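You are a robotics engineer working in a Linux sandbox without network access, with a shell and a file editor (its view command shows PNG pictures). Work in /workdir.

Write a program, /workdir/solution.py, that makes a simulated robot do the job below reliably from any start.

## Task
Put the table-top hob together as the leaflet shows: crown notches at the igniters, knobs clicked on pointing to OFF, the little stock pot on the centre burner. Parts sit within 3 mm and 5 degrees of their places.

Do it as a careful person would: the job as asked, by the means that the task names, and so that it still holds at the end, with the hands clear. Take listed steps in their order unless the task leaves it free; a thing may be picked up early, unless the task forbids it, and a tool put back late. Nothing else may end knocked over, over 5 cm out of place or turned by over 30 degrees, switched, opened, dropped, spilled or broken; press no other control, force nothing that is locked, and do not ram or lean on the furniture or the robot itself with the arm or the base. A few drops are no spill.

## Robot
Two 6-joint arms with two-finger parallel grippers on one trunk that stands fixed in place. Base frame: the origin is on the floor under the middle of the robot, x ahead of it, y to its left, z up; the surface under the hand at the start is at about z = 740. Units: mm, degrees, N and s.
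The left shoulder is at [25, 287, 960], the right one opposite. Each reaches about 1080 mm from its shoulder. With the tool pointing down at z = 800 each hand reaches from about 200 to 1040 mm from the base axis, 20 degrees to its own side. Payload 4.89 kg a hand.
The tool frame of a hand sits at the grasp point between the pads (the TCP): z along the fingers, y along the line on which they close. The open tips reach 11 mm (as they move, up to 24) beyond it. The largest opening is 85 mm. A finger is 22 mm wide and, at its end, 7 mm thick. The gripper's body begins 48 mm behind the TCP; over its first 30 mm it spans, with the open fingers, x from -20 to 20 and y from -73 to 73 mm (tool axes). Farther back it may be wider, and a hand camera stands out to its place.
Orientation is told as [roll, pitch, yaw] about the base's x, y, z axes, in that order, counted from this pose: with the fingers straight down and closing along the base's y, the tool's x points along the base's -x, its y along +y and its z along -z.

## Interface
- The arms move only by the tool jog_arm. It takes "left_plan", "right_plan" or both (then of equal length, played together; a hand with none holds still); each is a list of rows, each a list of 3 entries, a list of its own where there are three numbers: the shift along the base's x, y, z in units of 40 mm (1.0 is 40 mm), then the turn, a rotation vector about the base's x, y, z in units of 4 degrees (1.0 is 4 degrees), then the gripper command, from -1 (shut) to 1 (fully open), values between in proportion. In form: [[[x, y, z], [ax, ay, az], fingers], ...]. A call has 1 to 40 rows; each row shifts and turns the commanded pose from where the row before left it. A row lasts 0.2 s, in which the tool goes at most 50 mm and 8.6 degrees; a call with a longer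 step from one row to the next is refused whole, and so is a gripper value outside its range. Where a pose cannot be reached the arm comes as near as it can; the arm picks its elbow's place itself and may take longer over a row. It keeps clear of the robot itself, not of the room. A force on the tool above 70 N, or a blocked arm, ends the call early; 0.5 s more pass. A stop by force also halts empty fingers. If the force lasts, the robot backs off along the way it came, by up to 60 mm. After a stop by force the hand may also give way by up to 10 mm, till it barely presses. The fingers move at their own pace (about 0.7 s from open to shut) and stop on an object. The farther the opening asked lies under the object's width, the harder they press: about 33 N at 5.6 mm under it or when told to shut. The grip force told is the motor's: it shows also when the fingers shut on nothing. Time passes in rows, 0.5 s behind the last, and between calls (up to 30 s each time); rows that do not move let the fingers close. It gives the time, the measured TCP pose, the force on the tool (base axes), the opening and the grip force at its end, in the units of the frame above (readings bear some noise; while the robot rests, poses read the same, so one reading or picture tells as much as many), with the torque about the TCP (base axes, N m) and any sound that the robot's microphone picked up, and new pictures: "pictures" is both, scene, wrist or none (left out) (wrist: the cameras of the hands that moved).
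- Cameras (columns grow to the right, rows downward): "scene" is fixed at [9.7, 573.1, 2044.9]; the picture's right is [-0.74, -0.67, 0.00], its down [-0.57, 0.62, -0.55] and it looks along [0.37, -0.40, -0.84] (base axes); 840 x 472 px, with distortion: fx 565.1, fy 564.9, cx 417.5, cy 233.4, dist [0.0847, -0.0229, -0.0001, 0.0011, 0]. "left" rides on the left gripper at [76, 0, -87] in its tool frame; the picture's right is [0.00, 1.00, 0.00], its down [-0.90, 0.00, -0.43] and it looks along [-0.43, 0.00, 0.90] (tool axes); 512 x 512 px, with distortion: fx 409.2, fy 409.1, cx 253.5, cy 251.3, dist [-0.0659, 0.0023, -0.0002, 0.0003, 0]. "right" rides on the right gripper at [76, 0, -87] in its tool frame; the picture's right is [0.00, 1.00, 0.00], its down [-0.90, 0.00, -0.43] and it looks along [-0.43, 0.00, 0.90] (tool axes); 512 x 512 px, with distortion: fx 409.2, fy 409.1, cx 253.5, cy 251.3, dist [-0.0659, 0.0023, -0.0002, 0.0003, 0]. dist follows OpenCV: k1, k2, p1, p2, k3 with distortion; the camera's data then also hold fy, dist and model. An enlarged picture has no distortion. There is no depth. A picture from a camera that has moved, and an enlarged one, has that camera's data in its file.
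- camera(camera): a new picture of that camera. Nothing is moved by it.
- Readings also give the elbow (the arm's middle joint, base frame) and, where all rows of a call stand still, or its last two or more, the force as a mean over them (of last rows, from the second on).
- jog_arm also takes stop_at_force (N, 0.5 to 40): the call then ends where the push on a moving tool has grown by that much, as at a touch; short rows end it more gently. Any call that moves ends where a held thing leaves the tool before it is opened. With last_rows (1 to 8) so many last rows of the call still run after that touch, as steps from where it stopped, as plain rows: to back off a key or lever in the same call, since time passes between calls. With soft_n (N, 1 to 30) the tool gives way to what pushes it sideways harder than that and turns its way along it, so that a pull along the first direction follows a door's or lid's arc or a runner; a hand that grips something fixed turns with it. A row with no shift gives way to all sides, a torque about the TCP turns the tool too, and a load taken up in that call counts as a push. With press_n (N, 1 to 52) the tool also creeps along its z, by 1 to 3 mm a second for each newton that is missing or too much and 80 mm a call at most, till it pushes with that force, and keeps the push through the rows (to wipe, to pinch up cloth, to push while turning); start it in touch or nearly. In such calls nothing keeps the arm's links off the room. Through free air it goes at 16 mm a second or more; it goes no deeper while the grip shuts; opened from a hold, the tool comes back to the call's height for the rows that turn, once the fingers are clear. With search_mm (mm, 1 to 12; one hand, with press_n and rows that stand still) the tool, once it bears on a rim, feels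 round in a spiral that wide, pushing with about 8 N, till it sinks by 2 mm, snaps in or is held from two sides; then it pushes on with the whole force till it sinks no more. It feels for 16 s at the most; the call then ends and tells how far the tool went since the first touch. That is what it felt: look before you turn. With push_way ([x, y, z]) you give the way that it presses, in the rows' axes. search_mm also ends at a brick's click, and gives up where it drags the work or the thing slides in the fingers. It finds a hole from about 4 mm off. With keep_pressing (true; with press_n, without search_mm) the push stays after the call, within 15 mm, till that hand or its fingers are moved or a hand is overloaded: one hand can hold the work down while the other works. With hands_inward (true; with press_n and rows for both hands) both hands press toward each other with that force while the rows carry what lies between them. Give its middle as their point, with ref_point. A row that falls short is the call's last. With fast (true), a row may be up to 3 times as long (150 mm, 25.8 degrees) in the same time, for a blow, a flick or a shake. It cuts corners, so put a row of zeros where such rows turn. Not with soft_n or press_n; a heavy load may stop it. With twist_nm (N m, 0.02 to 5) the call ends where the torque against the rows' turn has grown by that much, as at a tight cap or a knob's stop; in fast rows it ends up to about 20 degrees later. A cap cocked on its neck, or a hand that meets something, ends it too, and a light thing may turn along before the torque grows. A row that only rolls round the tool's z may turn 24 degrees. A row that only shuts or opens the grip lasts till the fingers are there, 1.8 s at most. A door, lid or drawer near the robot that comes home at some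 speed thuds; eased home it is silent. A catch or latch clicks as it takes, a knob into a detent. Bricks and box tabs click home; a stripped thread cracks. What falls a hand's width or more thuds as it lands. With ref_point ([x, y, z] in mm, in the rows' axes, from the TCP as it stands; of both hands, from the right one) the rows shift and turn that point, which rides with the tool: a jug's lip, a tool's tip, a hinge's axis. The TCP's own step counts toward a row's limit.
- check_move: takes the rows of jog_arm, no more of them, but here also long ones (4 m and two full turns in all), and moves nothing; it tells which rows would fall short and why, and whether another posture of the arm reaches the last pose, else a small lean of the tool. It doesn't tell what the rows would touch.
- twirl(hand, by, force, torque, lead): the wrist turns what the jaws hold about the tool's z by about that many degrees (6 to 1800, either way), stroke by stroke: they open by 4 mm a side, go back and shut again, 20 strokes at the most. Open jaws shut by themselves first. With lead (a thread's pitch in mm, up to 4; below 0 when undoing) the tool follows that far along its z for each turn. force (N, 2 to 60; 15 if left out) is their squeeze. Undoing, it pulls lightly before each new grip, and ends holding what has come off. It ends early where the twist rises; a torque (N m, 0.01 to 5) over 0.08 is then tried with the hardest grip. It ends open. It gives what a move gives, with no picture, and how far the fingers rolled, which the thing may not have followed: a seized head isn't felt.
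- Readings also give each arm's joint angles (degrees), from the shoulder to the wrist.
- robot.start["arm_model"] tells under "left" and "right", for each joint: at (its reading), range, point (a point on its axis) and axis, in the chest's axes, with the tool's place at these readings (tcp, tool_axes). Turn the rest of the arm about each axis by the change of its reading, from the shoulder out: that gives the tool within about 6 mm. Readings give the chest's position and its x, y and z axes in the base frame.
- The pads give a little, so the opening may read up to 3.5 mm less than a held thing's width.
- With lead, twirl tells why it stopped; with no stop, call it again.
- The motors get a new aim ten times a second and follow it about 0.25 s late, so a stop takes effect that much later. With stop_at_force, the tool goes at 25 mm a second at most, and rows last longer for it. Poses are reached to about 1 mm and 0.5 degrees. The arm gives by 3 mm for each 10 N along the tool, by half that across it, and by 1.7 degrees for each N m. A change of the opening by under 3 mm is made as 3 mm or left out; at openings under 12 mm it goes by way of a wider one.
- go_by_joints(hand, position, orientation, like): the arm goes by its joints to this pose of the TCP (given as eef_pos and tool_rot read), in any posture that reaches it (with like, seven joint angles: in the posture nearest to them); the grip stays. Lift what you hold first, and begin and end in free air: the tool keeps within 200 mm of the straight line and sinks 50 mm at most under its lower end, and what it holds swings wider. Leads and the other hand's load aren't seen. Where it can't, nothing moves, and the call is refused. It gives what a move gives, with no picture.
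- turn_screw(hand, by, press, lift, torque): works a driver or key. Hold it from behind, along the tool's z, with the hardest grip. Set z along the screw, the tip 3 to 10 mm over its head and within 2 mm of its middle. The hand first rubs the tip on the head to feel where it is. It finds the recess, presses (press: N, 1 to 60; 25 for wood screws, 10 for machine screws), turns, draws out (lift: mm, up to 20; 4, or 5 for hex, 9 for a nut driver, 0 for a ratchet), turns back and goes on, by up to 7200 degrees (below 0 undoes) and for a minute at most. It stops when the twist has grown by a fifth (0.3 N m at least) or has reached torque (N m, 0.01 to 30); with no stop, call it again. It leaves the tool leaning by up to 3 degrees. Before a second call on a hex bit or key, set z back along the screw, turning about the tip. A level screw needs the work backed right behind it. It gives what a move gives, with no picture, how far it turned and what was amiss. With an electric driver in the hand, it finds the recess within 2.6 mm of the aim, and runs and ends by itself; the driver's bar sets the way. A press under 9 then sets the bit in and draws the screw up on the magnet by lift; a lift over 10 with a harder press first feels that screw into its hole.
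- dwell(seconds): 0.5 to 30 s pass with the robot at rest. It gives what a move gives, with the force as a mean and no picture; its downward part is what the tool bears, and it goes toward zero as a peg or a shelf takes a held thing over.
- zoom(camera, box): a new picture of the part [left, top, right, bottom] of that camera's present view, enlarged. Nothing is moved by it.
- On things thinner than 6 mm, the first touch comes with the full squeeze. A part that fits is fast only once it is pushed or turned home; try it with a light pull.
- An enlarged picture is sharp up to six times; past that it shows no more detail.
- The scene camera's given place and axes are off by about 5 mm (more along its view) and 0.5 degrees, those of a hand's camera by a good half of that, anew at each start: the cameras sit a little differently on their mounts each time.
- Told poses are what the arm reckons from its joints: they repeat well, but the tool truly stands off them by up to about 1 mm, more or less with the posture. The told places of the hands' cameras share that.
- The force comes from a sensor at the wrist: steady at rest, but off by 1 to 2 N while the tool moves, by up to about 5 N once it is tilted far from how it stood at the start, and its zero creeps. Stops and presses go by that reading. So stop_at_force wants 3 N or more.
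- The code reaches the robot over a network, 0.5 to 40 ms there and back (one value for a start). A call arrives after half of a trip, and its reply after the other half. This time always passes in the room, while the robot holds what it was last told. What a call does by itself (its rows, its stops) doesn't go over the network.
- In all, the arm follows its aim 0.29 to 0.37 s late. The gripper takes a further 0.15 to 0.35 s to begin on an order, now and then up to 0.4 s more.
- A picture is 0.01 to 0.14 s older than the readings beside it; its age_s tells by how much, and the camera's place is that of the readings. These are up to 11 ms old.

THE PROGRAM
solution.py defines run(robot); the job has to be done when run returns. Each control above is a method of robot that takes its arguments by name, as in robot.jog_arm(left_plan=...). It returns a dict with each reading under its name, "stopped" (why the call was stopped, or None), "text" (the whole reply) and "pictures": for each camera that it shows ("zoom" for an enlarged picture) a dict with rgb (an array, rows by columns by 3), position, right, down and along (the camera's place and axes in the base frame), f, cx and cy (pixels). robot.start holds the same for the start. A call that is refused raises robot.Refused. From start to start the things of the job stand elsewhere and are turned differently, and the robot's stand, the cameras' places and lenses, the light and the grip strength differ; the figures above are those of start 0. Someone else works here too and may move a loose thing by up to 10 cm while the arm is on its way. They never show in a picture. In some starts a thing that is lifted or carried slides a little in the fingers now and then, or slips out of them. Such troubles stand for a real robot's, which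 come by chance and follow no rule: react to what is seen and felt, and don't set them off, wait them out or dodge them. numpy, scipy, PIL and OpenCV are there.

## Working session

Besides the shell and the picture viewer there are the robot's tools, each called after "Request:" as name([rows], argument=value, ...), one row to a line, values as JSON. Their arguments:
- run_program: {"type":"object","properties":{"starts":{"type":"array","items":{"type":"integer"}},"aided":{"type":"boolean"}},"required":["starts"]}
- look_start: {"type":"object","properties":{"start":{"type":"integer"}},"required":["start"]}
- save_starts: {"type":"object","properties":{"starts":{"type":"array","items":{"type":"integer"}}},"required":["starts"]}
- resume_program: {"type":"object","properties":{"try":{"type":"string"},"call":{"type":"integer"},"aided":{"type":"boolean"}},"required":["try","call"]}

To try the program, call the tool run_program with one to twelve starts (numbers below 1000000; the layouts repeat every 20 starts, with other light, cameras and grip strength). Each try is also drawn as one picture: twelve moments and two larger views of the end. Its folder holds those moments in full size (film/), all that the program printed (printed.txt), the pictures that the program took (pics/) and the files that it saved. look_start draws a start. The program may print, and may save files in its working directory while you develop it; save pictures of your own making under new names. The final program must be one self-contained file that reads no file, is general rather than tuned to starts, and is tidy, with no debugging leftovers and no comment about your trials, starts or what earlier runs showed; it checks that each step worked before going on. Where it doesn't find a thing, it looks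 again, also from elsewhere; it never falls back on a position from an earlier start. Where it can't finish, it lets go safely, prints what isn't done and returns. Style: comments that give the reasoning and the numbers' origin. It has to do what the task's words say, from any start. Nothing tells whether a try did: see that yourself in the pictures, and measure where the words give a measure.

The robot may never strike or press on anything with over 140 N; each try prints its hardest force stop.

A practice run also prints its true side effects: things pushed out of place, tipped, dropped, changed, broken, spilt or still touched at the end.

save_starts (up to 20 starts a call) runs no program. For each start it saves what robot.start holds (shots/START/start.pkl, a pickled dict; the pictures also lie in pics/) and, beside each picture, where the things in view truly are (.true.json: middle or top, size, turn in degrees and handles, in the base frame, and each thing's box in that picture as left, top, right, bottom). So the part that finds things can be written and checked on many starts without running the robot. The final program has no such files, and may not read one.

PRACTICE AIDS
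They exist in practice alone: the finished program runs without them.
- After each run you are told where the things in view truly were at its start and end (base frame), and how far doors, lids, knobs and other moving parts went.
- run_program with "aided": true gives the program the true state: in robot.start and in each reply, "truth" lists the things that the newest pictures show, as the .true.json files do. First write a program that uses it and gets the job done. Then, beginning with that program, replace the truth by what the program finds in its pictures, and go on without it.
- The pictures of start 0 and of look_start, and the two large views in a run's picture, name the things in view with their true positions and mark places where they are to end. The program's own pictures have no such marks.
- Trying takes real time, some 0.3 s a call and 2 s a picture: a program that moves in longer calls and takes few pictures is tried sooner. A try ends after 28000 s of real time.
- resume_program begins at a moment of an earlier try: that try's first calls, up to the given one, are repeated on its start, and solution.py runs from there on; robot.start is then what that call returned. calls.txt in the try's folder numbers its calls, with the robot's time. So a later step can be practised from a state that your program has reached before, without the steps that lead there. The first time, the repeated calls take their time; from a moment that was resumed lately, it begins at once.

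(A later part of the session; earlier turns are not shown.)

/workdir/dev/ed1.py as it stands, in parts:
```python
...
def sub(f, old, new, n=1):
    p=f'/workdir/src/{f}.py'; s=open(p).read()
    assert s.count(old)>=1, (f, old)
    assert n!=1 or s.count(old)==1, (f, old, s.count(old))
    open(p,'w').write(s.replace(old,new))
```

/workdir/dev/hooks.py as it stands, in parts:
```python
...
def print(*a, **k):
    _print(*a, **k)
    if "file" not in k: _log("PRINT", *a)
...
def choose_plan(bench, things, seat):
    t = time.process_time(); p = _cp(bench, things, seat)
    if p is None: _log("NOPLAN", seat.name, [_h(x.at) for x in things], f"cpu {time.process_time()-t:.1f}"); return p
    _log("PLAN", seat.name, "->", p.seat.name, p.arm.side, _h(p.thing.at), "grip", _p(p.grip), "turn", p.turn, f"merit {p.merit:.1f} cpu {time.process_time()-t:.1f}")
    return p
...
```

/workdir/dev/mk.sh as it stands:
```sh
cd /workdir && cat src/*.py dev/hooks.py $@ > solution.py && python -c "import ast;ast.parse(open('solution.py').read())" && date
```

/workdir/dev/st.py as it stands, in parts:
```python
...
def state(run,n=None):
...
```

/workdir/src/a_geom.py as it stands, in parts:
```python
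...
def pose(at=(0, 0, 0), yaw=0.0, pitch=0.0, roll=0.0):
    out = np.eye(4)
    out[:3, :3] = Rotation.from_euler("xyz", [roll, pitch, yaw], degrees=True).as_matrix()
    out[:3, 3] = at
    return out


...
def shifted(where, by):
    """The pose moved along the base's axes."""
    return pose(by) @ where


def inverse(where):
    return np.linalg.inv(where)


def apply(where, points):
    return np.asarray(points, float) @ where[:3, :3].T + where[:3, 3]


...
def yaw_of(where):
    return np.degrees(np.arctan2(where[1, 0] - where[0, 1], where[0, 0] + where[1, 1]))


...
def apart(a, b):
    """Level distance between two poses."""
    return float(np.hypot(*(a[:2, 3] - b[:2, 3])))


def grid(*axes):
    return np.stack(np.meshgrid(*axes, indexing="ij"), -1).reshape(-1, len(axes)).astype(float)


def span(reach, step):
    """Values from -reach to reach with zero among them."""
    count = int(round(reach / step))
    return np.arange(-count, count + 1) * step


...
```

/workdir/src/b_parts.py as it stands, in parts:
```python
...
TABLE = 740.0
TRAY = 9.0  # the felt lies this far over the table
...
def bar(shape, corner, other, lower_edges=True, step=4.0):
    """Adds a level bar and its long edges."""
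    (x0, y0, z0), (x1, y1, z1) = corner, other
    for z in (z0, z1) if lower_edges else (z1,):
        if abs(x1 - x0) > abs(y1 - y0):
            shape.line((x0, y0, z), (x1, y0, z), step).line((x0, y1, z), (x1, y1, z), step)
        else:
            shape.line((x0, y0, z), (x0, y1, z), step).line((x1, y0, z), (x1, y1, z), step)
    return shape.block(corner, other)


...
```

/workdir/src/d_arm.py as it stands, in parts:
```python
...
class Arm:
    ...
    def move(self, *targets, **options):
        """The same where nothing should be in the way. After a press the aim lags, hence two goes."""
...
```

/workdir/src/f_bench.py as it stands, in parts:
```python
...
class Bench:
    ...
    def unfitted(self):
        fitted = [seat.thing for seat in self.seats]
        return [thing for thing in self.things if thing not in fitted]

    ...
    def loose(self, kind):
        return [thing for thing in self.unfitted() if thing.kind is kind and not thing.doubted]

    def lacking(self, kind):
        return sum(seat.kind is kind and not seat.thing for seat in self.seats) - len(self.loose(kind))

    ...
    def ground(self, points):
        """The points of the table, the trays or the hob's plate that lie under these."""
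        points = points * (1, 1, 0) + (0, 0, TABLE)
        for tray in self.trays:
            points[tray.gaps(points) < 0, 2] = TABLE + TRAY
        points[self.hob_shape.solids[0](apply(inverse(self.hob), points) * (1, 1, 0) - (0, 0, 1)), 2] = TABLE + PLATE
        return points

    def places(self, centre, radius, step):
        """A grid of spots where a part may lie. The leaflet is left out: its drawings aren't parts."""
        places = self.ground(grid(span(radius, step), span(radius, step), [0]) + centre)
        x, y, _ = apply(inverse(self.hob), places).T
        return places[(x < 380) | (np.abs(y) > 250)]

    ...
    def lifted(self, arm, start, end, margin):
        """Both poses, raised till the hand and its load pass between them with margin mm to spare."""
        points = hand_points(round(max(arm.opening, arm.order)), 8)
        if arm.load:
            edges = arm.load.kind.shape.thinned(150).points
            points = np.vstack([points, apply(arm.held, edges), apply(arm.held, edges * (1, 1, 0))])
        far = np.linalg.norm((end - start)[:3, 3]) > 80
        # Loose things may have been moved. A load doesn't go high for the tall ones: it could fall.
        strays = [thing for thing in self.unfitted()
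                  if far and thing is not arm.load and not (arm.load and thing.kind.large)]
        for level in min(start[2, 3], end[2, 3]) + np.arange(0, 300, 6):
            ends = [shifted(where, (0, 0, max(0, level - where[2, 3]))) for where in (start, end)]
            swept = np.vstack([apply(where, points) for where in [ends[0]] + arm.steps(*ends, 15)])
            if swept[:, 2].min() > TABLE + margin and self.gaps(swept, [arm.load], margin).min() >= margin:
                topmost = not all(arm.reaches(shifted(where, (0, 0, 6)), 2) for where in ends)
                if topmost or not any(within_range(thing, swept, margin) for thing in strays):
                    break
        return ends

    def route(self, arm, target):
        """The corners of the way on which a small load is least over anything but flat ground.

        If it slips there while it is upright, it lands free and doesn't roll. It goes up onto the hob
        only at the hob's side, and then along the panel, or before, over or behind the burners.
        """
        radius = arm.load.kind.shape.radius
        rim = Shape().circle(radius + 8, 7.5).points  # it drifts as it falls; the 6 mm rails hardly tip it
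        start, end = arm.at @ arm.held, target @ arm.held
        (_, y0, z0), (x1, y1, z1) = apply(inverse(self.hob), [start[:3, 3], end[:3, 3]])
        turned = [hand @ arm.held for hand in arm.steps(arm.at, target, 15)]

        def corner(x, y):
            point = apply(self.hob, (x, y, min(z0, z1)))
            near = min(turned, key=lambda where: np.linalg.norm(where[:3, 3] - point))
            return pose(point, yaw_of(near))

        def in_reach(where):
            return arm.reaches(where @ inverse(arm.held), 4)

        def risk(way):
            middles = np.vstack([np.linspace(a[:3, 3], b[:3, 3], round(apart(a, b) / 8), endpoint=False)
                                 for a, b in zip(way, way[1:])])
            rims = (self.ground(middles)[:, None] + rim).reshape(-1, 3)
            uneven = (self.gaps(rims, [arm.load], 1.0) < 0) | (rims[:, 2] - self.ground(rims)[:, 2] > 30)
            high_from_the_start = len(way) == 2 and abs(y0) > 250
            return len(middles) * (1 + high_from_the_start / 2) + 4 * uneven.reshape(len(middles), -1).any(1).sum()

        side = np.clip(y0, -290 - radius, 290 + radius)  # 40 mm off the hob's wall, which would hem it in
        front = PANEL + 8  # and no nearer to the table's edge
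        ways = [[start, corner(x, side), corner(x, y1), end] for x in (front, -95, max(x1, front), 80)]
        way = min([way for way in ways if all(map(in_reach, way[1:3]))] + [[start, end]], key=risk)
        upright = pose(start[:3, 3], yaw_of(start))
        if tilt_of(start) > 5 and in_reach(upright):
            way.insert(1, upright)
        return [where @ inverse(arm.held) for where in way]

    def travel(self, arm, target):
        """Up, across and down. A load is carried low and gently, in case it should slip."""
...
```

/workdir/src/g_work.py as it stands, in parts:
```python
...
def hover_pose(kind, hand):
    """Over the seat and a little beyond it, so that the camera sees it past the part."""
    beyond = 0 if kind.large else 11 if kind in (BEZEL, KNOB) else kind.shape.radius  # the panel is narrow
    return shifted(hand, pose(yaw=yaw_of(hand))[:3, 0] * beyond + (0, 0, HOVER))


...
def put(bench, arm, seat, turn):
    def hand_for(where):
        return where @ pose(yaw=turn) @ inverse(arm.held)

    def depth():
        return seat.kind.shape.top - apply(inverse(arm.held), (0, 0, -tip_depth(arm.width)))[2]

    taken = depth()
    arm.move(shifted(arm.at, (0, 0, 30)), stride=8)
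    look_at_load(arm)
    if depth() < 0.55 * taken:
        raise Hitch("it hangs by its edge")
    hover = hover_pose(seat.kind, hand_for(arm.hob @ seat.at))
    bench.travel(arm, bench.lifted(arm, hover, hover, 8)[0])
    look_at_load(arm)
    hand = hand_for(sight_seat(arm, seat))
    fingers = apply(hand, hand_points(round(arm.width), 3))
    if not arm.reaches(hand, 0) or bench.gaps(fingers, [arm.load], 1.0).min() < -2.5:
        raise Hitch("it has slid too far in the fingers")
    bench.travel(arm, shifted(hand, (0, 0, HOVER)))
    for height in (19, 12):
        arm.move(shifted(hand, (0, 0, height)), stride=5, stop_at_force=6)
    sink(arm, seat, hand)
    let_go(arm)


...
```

View /tmp/a.png

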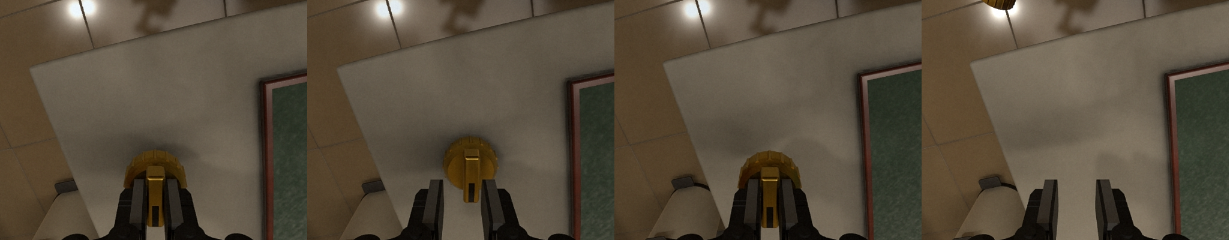

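```bash
cd /workdir && cat > solution.py <<'E'
import numpy as np, cv2
def run(robot):
    at = [np.array(robot.start["right_eef_pos"])]
    def jog(rows, order, **o):
        r = robot.jog_arm(right_plan=[[[float(v) / 40 for v in s], [0, 0, 0], 2 * order / 85 - 1] for s in rows], pictures="none", **o)
        at[0] = np.array(r["right_eef_pos"]); return r
    def to(p, order, step=15, **o):
        d = np.array(p) - at[0]; n = int(np.linalg.norm(d) / step) + 1
        return jog([d / n] * n + [(0, 0, 0)], order, **o)
    pic = lambda: robot.camera(camera="right")["pictures"]["right"]["rgb"]
    ims = []
    jog([(0, 0, 0)] * 2, 8); to((450.7, -485.6, 804), 8); to((530, -330, 804), 8)
    for x, y, z, h in ((530, -330, 792.8, 50), (530, -330, 792.8, 66), (443, -13.5, 846.8, 31), (443, -13.5, 846.8, 38), (530, -330, 792.8, 85), (530, -330, 792.8, 85), (443, -13.5, 846.8, 50)):
        if abs(y - at[0][1]) > 50: to((*at[0][:2], 880), 8); to((x, y, 880), 8)
        to((x, y, z + h), 8)
        jog([(0, 0, 0)] * 2, 24)
        ims.append(cv2.resize(pic()[:400], None, fx=.6, fy=.6))
        r = to((x, y, z), 24, 5, stop_at_force=5)
        r2 = jog([(0, 0, 0)] * 2, 8); print(h, r["stopped"], r2["right_grip_width"])
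        if abs(r2["right_grip_width"] - 10) > 1: break
    while len(ims) % 4: ims.append(ims[0] * 0)
    cv2.imwrite("out.png", np.vstack([np.hstack(ims[i:i + 4]) for i in range(0, len(ims), 4)])[..., ::-1])
E
```

```text
(no output)
```

Request:
resume_program(try="032_start145", call=503)

```text
start 145: the program ran to its end; ended at 1040 s after 44 calls; force stops 0; side effects: hob knob medium is still touched; picture: runs/037_start145/film.png
truly, at the start (base frame, mm): table-top hob middle [555.0, 70.0, 781.0], turned -90.0 degrees; small burner crown middle [610.0, -357.0, 758.0], turned -20.0 degrees; small burner cover middle [657.0, -457.0, 746.0], turned -2.0 degrees; medium burner crown middle [610.0, -263.0, 758.0], turned 140.0 degrees; medium burner cover middle [559.0, -491.0, 746.0], turned 20.0 degrees; big burner crown middle [470.0, 464.0, 758.0], turned 166.0 degrees; ring burner cover middle [613.0, 440.0, 755.0], turned -90.0 degrees; inner burner crown middle [707.0, 485.0, 758.0], turned -90.0 degrees; inner burner cover middle [707.0, 400.0, 755.0], turned -90.0 degrees; side grate middle [825.0, 267.0, 771.0], turned -90.0 degrees; ringed centre grate middle [825.0, -105.0, 771.0], turned -90.0 degrees; side grate middle [825.0, 92.0, 771.0], turned -90.0 degrees; knob bezel middle [523.0, -241.0, 753.0], turned -90.0 degrees; knob bezel middle [523.0, -310.0, 753.0], turned -90.0 degrees; knob bezel middle [523.0, -379.0, 753.0], turned -90.0 degrees; little stock pot middle [842.0, -348.0, 803.0], turned -93.0 degrees
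truly, at the end (base frame, mm): table-top hob middle [555.0, 70.0, 781.0], turned -90.0 degrees; small burner crown middle [589.0, 237.0, 816.0], turned -90.0 degrees; small burner cover middle [589.0, 237.0, 826.0], turned -2.0 degrees; medium burner crown middle [588.0, -96.0, 816.0], turned -88.0 degrees; medium burner cover middle [588.0, -97.0, 826.0], turned 24.0 degrees; big burner crown middle [588.0, 70.0, 816.0], turned -90.0 degrees; ring burner cover middle [589.0, 70.0, 826.0], turned -90.0 degrees; inner burner crown middle [588.0, 70.0, 821.0], turned -105.0 degrees; inner burner cover middle [589.0, 70.0, 831.0], turned -105.0 degrees; side grate middle [587.0, 236.0, 825.0], turned -90.0 degrees; ringed centre grate middle [589.0, 71.0, 825.0], turned -90.0 degrees; side grate middle [588.0, -98.0, 825.0], turned -90.0 degrees; knob bezel middle [443.0, 237.0, 807.0], turned -90.0 degrees; knob bezel middle [443.0, 70.0, 807.0], turned -75.0 degrees; knob bezel middle [443.0, -97.0, 807.0], turned -75.0 degrees; little stock pot middle [842.0, -348.0, 803.0], turned -93.0 degrees
50 None 10.0
66 None 10.0
31 None 10.0
38 None 10.0
85 None 10.0
85 None 10.0
50 None 10.0
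```

View /workdir/runs/037_start145/out.png

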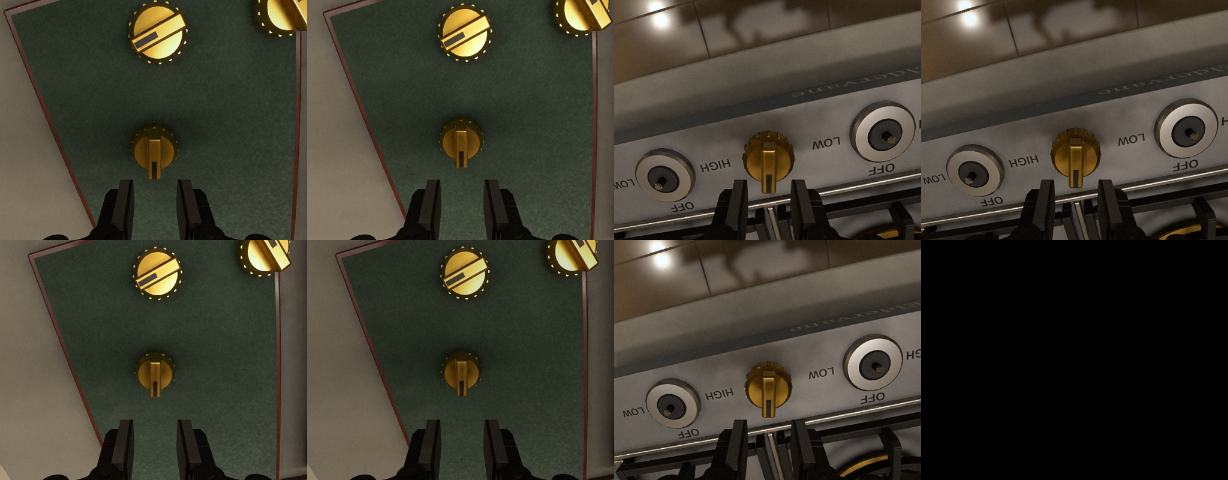

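```bash
cd /workdir && cat dev/ed1.py && python - <<'E'
exec(open('dev/ed1.py').read())
sub('f_bench','''        far = np.linalg.norm((end - start)[:3, 3]) > 80
        # Loose things may have been moved. A load doesn't go high for the tall ones: it could fall.
        strays = [thing for thing in self.unfitted()
                  if far and thing is not arm.load and not (arm.load and thing.kind.large)]
''','''        # Loose things may have been moved. A load could fall, so it doesn't go high for the tall ones,
        # nor over the bare table.
        wary = np.linalg.norm((end - start)[:3, 3]) > 80 and not (arm.load and self.bare(start @ arm.held))
        strays = [thing for thing in self.unfitted()
                  if wary and thing is not arm.load and not (arm.load and thing.kind.large)]
''')
sub('f_bench','''    def places(self, centre, radius, step):''','''    def bare(self, where, points=np.zeros((1, 3))):
        """Whether any of these points of a part is over the bare table."""
        return bool((self.ground(apply(where, points))[:, 2] == TABLE).any())

    def places(self, centre, radius, step):''')
sub('f_bench','''        If it slips there while it is upright, it lands free and doesn't roll. It goes up onto the hob
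        only at the hob's side, and then along the panel, or before, over or behind the burners.
''','''        If it slips there while it is upright, it lands free and doesn't roll. Off the bare table it may
        bounce away, so it stays low till it is over the felt. It goes up onto the hob only at the hob's
        side, and then along the panel, or before, over or behind the burners.
''')
sub('f_bench','''        upright = pose(start[:3, 3], yaw_of(start))
''','''        if self.bare(start):
            leg = apply(inverse(self.hob), np.linspace(start[:3, 3], way[1][:3, 3], 20))
            stops = [corner(x, y) for x, y, _ in leg[1:-1]]
            way[1:1] = [where for where in stops if in_reach(where) and not self.bare(where, rim)][:1]
        upright = pose(start[:3, 3], yaw_of(start))
''')
sub('g_work','''    arm.move(shifted(arm.at, (0, 0, 30)), stride=8)
''','''    arm.move(shifted(arm.at, (0, 0, 30 if seat.kind.large else 18)), stride=8)  # a large part may sag
''')
E
cat dev/st.py; ls runs/030_start109/state | tr '\n' ' '
```

```text
import re
def sub(f, old, new, n=1):
    p=f'/workdir/src/{f}.py'; s=open(p).read()
    assert s.count(old)>=1, (f, old)
    assert n!=1 or s.count(old)==1, (f, old, s.count(old))
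    open(p,'w').write(s.replace(old,new))
exec(open('/workdir/dev/dv.py').read())
import base64,time
def state(run,n=None):
    d=glob.glob(f'/workdir/runs/{run}')[0]
    if n is None: n=max(int(os.path.basename(f)[:-4]) for f in glob.glob(d+'/state/*.pkl'))
    S=pickle.load(open(f'{d}/state/{n}.pkl','rb'))
    class R: start=dict(pickle.load(open('/workdir/shots/0/start.pkl','rb')),**S['start'])
    b=Bench(R); b.hob=S['hob']
    b.mishaps=[(b.arms[m[0]=='right'],m[1]) for m in S['mishaps'] if isinstance(m,tuple)]
    for a,(m,h,o) in zip(b.arms,S['arms']): a.mount,a.hob,a.order=m,h,o
    K={s.kind.name:s.kind for s in b.seats}
    for n,at,s,d in S['things']: b.things.append(Thing(K[n],at,s,b.hob)); b.things[-1].doubted=d
    for t in [b.things[i] for i in S["seats"] if i is not None]:
        min((s for s in b.seats if s.kind is t.kind), key=lambda s: apart(b.hob @ s.at, t.at)).thing = t
    b.trays=[Shape().slab(c,TABLE+TRAY+1) for c in S['trays']]
    return b
def hp(b,w): d=inverse(b.hob)@w; return f'{d[:3,3].round(1)} y{yaw_of(d):.0f} t{tilt_of(d):.1f}'
161.pkl 183.pkl 207.pkl 228.pkl 250.pkl 272.pkl 295.pkl 316.pkl 338.pkl 36.pkl 362.pkl 385.pkl 408.pkl 433.pkl 457.pkl 481.pkl 490.pkl 500.pkl 522.pkl 531.pkl 540.pkl 551.pkl 560.pkl 582.pkl 604.pkl 
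```

```bash
cd /workdir && cat > /tmp/way.py <<'E'
exec(open('/workdir/dev/st.py').read())
for run in sys.argv[1:]:
    ns=sorted(int(os.path.basename(f)[:-4]) for f in glob.glob(f'/workdir/runs/{run}/state/*.pkl'))
    for n in ns:
        b=state(run,n)
        seat=next((s for s in b.seats if not s.thing),None)
        things=b.loose(seat.kind)
        if seat.kind.large or not things or b.lacking(seat.kind)>0: continue
        things=[t for t in things if b.bare(t.at)]
        if not things: continue
        p=choose_plan(b,things,seat)
        arm=p.arm; b.busy=arm
        arm.at=shifted(p.thing.at@p.grip,(0,0,18)); arm.load=p.thing; arm.held=inverse(p.grip); arm.opening=p.width; arm.order=p.width-10
        out=[]
        arm.move=lambda *w,**k: out.extend(w)
        hover=hover_pose(seat.kind,arm.hob@p.seat.at@pose(yaw=p.turn)@p.grip)
        t=time.time(); b.travel(arm,b.lifted(arm,hover,hover,8)[0])
        pts=[tuple(int(v) for v in (inverse(b.hob)@w@arm.held)[:3,3].round()) for w in out]
        print(seat.name,p.seat.name,[q for i,q in enumerate(pts) if i==0 or q!=pts[i-1]],f'{time.time()-t:.1f}s')
E
python /tmp/way.py 030_start100 030_start103 030_start112 029_start85
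```

```text
inner cover inner cover [(277, 353, -31), (122, 318, -32), (121, 318, -25), (80, 309, -26), (80, 309, 41), (80, -6, 41), (18, -6, 50)] 0.8s
medium cover medium cover [(-80, -554, -40), (-23, -430, -40), (-23, -430, -10), (28, -319, -10), (28, -319, 38), (28, -175, 38), (28, -175, 45)] 0.6s
medium cover medium cover [(-164, -540, -40), (-73, -435, -39), (-73, -435, -10), (28, -319, -9), (28, -319, 39), (28, -175, 39), (28, -175, 45)] 0.6s
left bezel left bezel [(43, -556, -39), (-42, -440, -39), (-43, -440, -9), (-137, -313, -9), (-137, -313, 51), (-137, 175, 51), (-137, 175, 28)] 1.2s
middle bezel middle bezel [(-188, -309, -40), (-189, -309, -10), (-137, -309, -10), (-137, -309, 32), (-137, 5, 32), (-136, 6, 32), (-136, 6, 28)] 0.7s
right bezel right bezel [(-188, -309, -40), (-189, -309, 32), (-147, -193, 32), (-147, -193, 38), (-136, -162, 38), (-136, -161, 28)] 0.4s
left knob left knob [(-199, -442, -10), (-147, -329, -10), (-137, -308, -10), (-137, -308, 32), (-137, 167, 32), (-134, 167, 37)] 1.0s
inner cover inner cover [(221, 408, -40), (117, 335, -40), (117, 335, -22), (80, 309, -22), (80, 309, 44), (80, 0, 44), (19, 0, 50)] 0.8s
medium cover medium cover [(98, -540, -38), (65, -435, -38), (65, -435, -8), (28, -319, -8), (28, -319, 40), (28, -159, 40), (28, -159, 45)] 0.6s
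left bezel left bezel [(-101, -558, -32), (-118, -441, -32), (-118, -441, -8), (-137, -312, -8), (-137, -312, 34), (-137, 173, 34), (-136, 173, 34), (-135, 173, 28)] 1.1s
left knob left knob [(-197, -312, -39), (-150, -309, -39), (-137, -308, -39), (-137, -308, 33), (-137, 167, 33), (-134, 167, 37)] 0.9s
middle knob middle knob [(-197, -312, -39), (-150, -309, -39), (-137, -308, -39), (-137, -308, 33), (-137, 0, 33), (-134, 0, 37)] 0.7s
right knob right knob [(-191, -439, -40), (-149, -342, -40), (-134, -308, -40), (-134, -308, 32), (-134, -167, 32), (-134, -167, 37)] 0.4s
small cover relay [(-43, -535, -34), (-65, -442, -34), (-65, -442, -10), (-95, -314, -10), (-95, -314, 20), (-95, -77, 20), (-122, -77, 28)] 0.6s
left bezel left bezel [(-158, -564, -10), (-144, -392, -10), (-137, -313, -10), (-137, -313, 31), (-137, 167, 32), (-134, 167, 32), (-134, 167, 29)] 1.2s
middle bezel middle bezel [(-158, -564, -10), (-144, -392, -10), (-144, -392, -16), (-137, -313, -16), (-137, -313, 31), (-137, 3, 32), (-135, 3, 32), (-134, 3, 28)] 1.0s
right bezel right bezel [(97, -493, -39), (35, -445, -39), (35, -445, -9), (-137, -313, -9), (-137, -313, 51), (-137, -159, 51), (-137, -159, 28)] 0.7s
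right bezel right bezel [(98, -491, -40), (37, -444, -40), (36, -444, -10), (-135, -313, -10), (-135, -313, 32), (-135, -164, 32), (-134, -164, 28)] 0.6s
left knob left knob [(-181, -386, -38), (-146, -329, -38), (-134, -308, -38), (-134, -308, 33), (-134, 167, 34), (-134, 167, 38)] 1.0s
middle knob middle knob [(-181, -386, -38), (-146, -329, -38), (-133, -308, -38), (-134, -308, 33), (-134, 0, 34), (-133, 0, 38)] 0.7s
right knob right knob [(-178, -294, -31), (-178, -294, -36), (-178, -294, -37), (-137, -294, -37), (-137, -295, 35), (-137, -167, 35), (-133, -167, 38)] 0.5s
medium cover medium cover [(-29, -561, -32), (1, -434, -32), (1, -434, -8), (28, -319, -8), (28, -319, 40), (28, -174, 40), (28, -174, 45)] 0.6s
small cover small cover [(69, -527, -38), (0, -437, -39), (0, -437, -8), (-95, -314, -9), (-95, -314, 22), (-95, 161, 21), (-95, 161, 34), (23, 161, 45)] 1.1s
left knob left knob [(-136, -555, -38), (-136, -451, -38), (-137, -451, -8), (-137, -308, -8), (-137, -308, 34), (-137, 167, 34), (-134, 167, 37)] 1.2s
left knob left knob [(-136, -555, -38), (-136, -451, -38), (-137, -451, -8), (-137, -308, -8), (-137, -308, 52), (-137, 167, 52), (-137, 167, 34), (-134, 167, 37)] 1.4s
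right knob right knob [(-136, -555, -38), (-136, -451, -38), (-137, -308, -38), (-137, -308, 34), (-137, -167, 34), (-134, -167, 37)] 0.6s
```

```bash
cd /workdir && python - <<'E'
exec(open('dev/ed1.py').read())
sub('f_bench','''    def bare(self, where, points=np.zeros((1, 3))):
        """Whether any of these points of a part is over the bare table."""
        return bool((self.ground(apply(where, points))[:, 2] == TABLE).any())
''','''    def over(self, level, where, points=np.zeros((1, 3))):
        """Whether the ground is at this level under a part's middle, or under all these points of it."""
        return bool((self.ground(apply(where, points))[:, 2] == level).all())
''')
sub('f_bench','''not (arm.load and self.bare(start @ arm.held))''','''not (arm.load and self.over(TABLE, start @ arm.held))''')
sub('f_bench','''        if self.bare(start):
            leg = apply(inverse(self.hob), np.linspace(start[:3, 3], way[1][:3, 3], 20))
            stops = [corner(x, y) for x, y, _ in leg[1:-1]]
            way[1:1] = [where for where in stops if in_reach(where) and not self.bare(where, rim)][:1]
''','''        if self.over(TABLE, start):
            stops = [corner(x, y) for x, y in grid(x0 + span(200, 20), y0 + span(200, 20))]
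            stops = [stop for stop in stops if self.over(TABLE + TRAY, stop, rim) and in_reach(stop)]
            way[1:1] = sorted(stops, key=lambda stop: risk([start, stop]) + apart(stop, way[1]) / 16)[:1]
''')
sub('f_bench','''(_, y0, z0), (x1, y1, z1)''','''(x0, y0, z0), (x1, y1, z1)''')
sub('f_bench','''bounce away, so it stays low till it is over the felt. It goes up onto the hob only at the hob's
        side, and then along the panel, or before, over or behind the burners.''','''bounce away, so it first keeps low and makes for the felt. It goes up onto the hob only at the
        hob's side, and then along the panel, or before, over or behind the burners.''')
E
sed -i 's/b.bare(t.at)/b.over(TABLE,t.at)/' /tmp/way.py; python /tmp/way.py 030_start100 030_start103 030_start112 029_start85
```

```text
inner cover inner cover [(277, 353, -37), (117, 333, -38), (117, 333, -25), (80, 309, -26), (80, 309, 41), (80, -6, 41), (18, -6, 50)] 1.4s
medium cover medium cover [(-80, -554, -40), (-40, -414, -40), (-40, -414, -10), (28, -319, -10), (28, -319, 38), (28, -175, 38), (28, -175, 45)] 1.4s
medium cover medium cover [(-164, -540, -10), (-124, -440, -9), (-124, -440, -10), (28, -319, -9), (28, -319, 39), (28, -175, 39), (28, -175, 45)] 1.5s
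left bezel left bezel [(43, -556, -39), (23, -436, -39), (23, -436, -9), (-137, -313, -9), (-137, -313, 51), (-137, 175, 51), (-137, 175, 28)] 2.2s
middle bezel middle bezel [(-188, -309, -40), (-189, -309, -10), (-129, -329, -10), (-137, -309, -10), (-137, -309, 32), (-137, 5, 32), (-136, 6, 32), (-136, 6, 28)] 1.3s
right bezel right bezel [(-188, -309, -40), (-189, -309, -10), (-129, -329, -10), (-129, -329, 38), (-136, -162, 38), (-136, -161, 28)] 0.9s
left knob left knob [(-199, -442, -40), (-139, -442, -40), (-139, -442, -10), (-137, -308, -10), (-137, -308, 32), (-137, 167, 32), (-134, 167, 37)] 1.5s
inner cover inner cover [(221, 408, -40), (121, 408, -40), (121, 408, -22), (80, 309, -22), (80, 309, 44), (80, 0, 44), (19, 0, 50)] 1.4s
medium cover medium cover [(98, -540, -38), (58, -440, -38), (58, -440, -8), (28, -319, -8), (28, -319, 40), (28, -159, 40), (28, -159, 45)] 1.6s
left bezel left bezel [(-101, -558, -38), (-61, -438, -38), (-61, -438, -8), (-137, -312, -8), (-137, -312, 34), (-137, 173, 34), (-136, 173, 34), (-135, 173, 28)] 2.1s
left knob left knob [(-197, -312, -39), (-137, -312, -39), (-137, -308, -39), (-137, -308, 33), (-137, 167, 33), (-134, 167, 37)] 1.5s
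middle knob middle knob [(-197, -312, -39), (-137, -312, -39), (-137, -308, -39), (-137, -308, 33), (-137, 0, 33), (-134, 0, 37)] 1.2s
right knob right knob [(-191, -439, -40), (-131, -439, -40), (-134, -308, -40), (-134, -308, 32), (-134, -167, 32), (-134, -167, 37)] 1.0s
small cover relay [(-43, -535, -34), (-43, -435, -34), (-44, -436, -10), (-95, -314, -10), (-95, -314, 20), (-95, -77, 20), (-122, -77, 28)] 1.7s
left bezel left bezel [(-158, -564, -10), (-138, -444, -10), (-137, -313, -10), (-137, -313, 31), (-137, 167, 32), (-134, 167, 32), (-134, 167, 29)] 2.0s
middle bezel middle bezel [(-158, -564, -10), (-138, -444, -10), (-137, -313, -10), (-137, -313, 31), (-137, 3, 32), (-135, 3, 32), (-134, 3, 28)] 1.9s
right bezel right bezel [(97, -493, -39), (97, -433, -39), (97, -433, -9), (-137, -313, -10), (-137, -313, 51), (-137, -159, 51), (-137, -159, 28)] 1.6s
right bezel right bezel [(98, -491, -40), (98, -431, -40), (98, -431, -10), (-135, -313, -10), (-135, -313, 32), (-135, -164, 32), (-134, -164, 28)] 1.6s
left knob left knob [(-181, -386, -38), (-141, -386, -38), (-134, -308, -38), (-134, -308, 33), (-134, 167, 34), (-134, 167, 38)] 1.7s
middle knob middle knob [(-181, -386, -38), (-141, -386, -38), (-133, -308, -38), (-134, -308, 33), (-134, 0, 34), (-133, 0, 38)] 1.4s
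right knob right knob [(-178, -294, -31), (-178, -294, -36), (-178, -294, -37), (-138, -314, -37), (-137, -294, -37), (-137, -295, 35), (-137, -167, 35), (-133, -167, 38)] 1.3s
medium cover medium cover [(-29, -561, -38), (11, -421, -38), (11, -421, -20), (28, -319, -20), (28, -319, 40), (28, -174, 40), (28, -174, 45)] 1.3s
small cover small cover [(69, -527, -38), (29, -427, -39), (29, -427, -8), (-95, -314, -9), (-95, -314, 22), (-95, 161, 21), (-95, 161, 34), (23, 161, 45)] 1.9s
left knob left knob [(-136, -555, -38), (-136, -435, -38), (-136, -435, -8), (-137, -308, -8), (-137, -308, 34), (-137, 167, 34), (-134, 167, 37)] 2.1s
left knob left knob [(-136, -555, -38), (-136, -435, -38), (-136, -435, -8), (-137, -308, -8), (-137, -308, 52), (-137, 167, 52), (-137, 167, 34), (-134, 167, 37)] 2.1s
right knob right knob [(-136, -555, -38), (-136, -435, -38), (-137, -308, -38), (-137, -308, 34), (-137, -167, 34), (-134, -167, 37)] 1.4s
```

```bash
cd /workdir && awk 'length>120' src/*.py; sh dev/mk.sh; cp -r src bak/src038
```

```text
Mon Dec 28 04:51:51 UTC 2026
```

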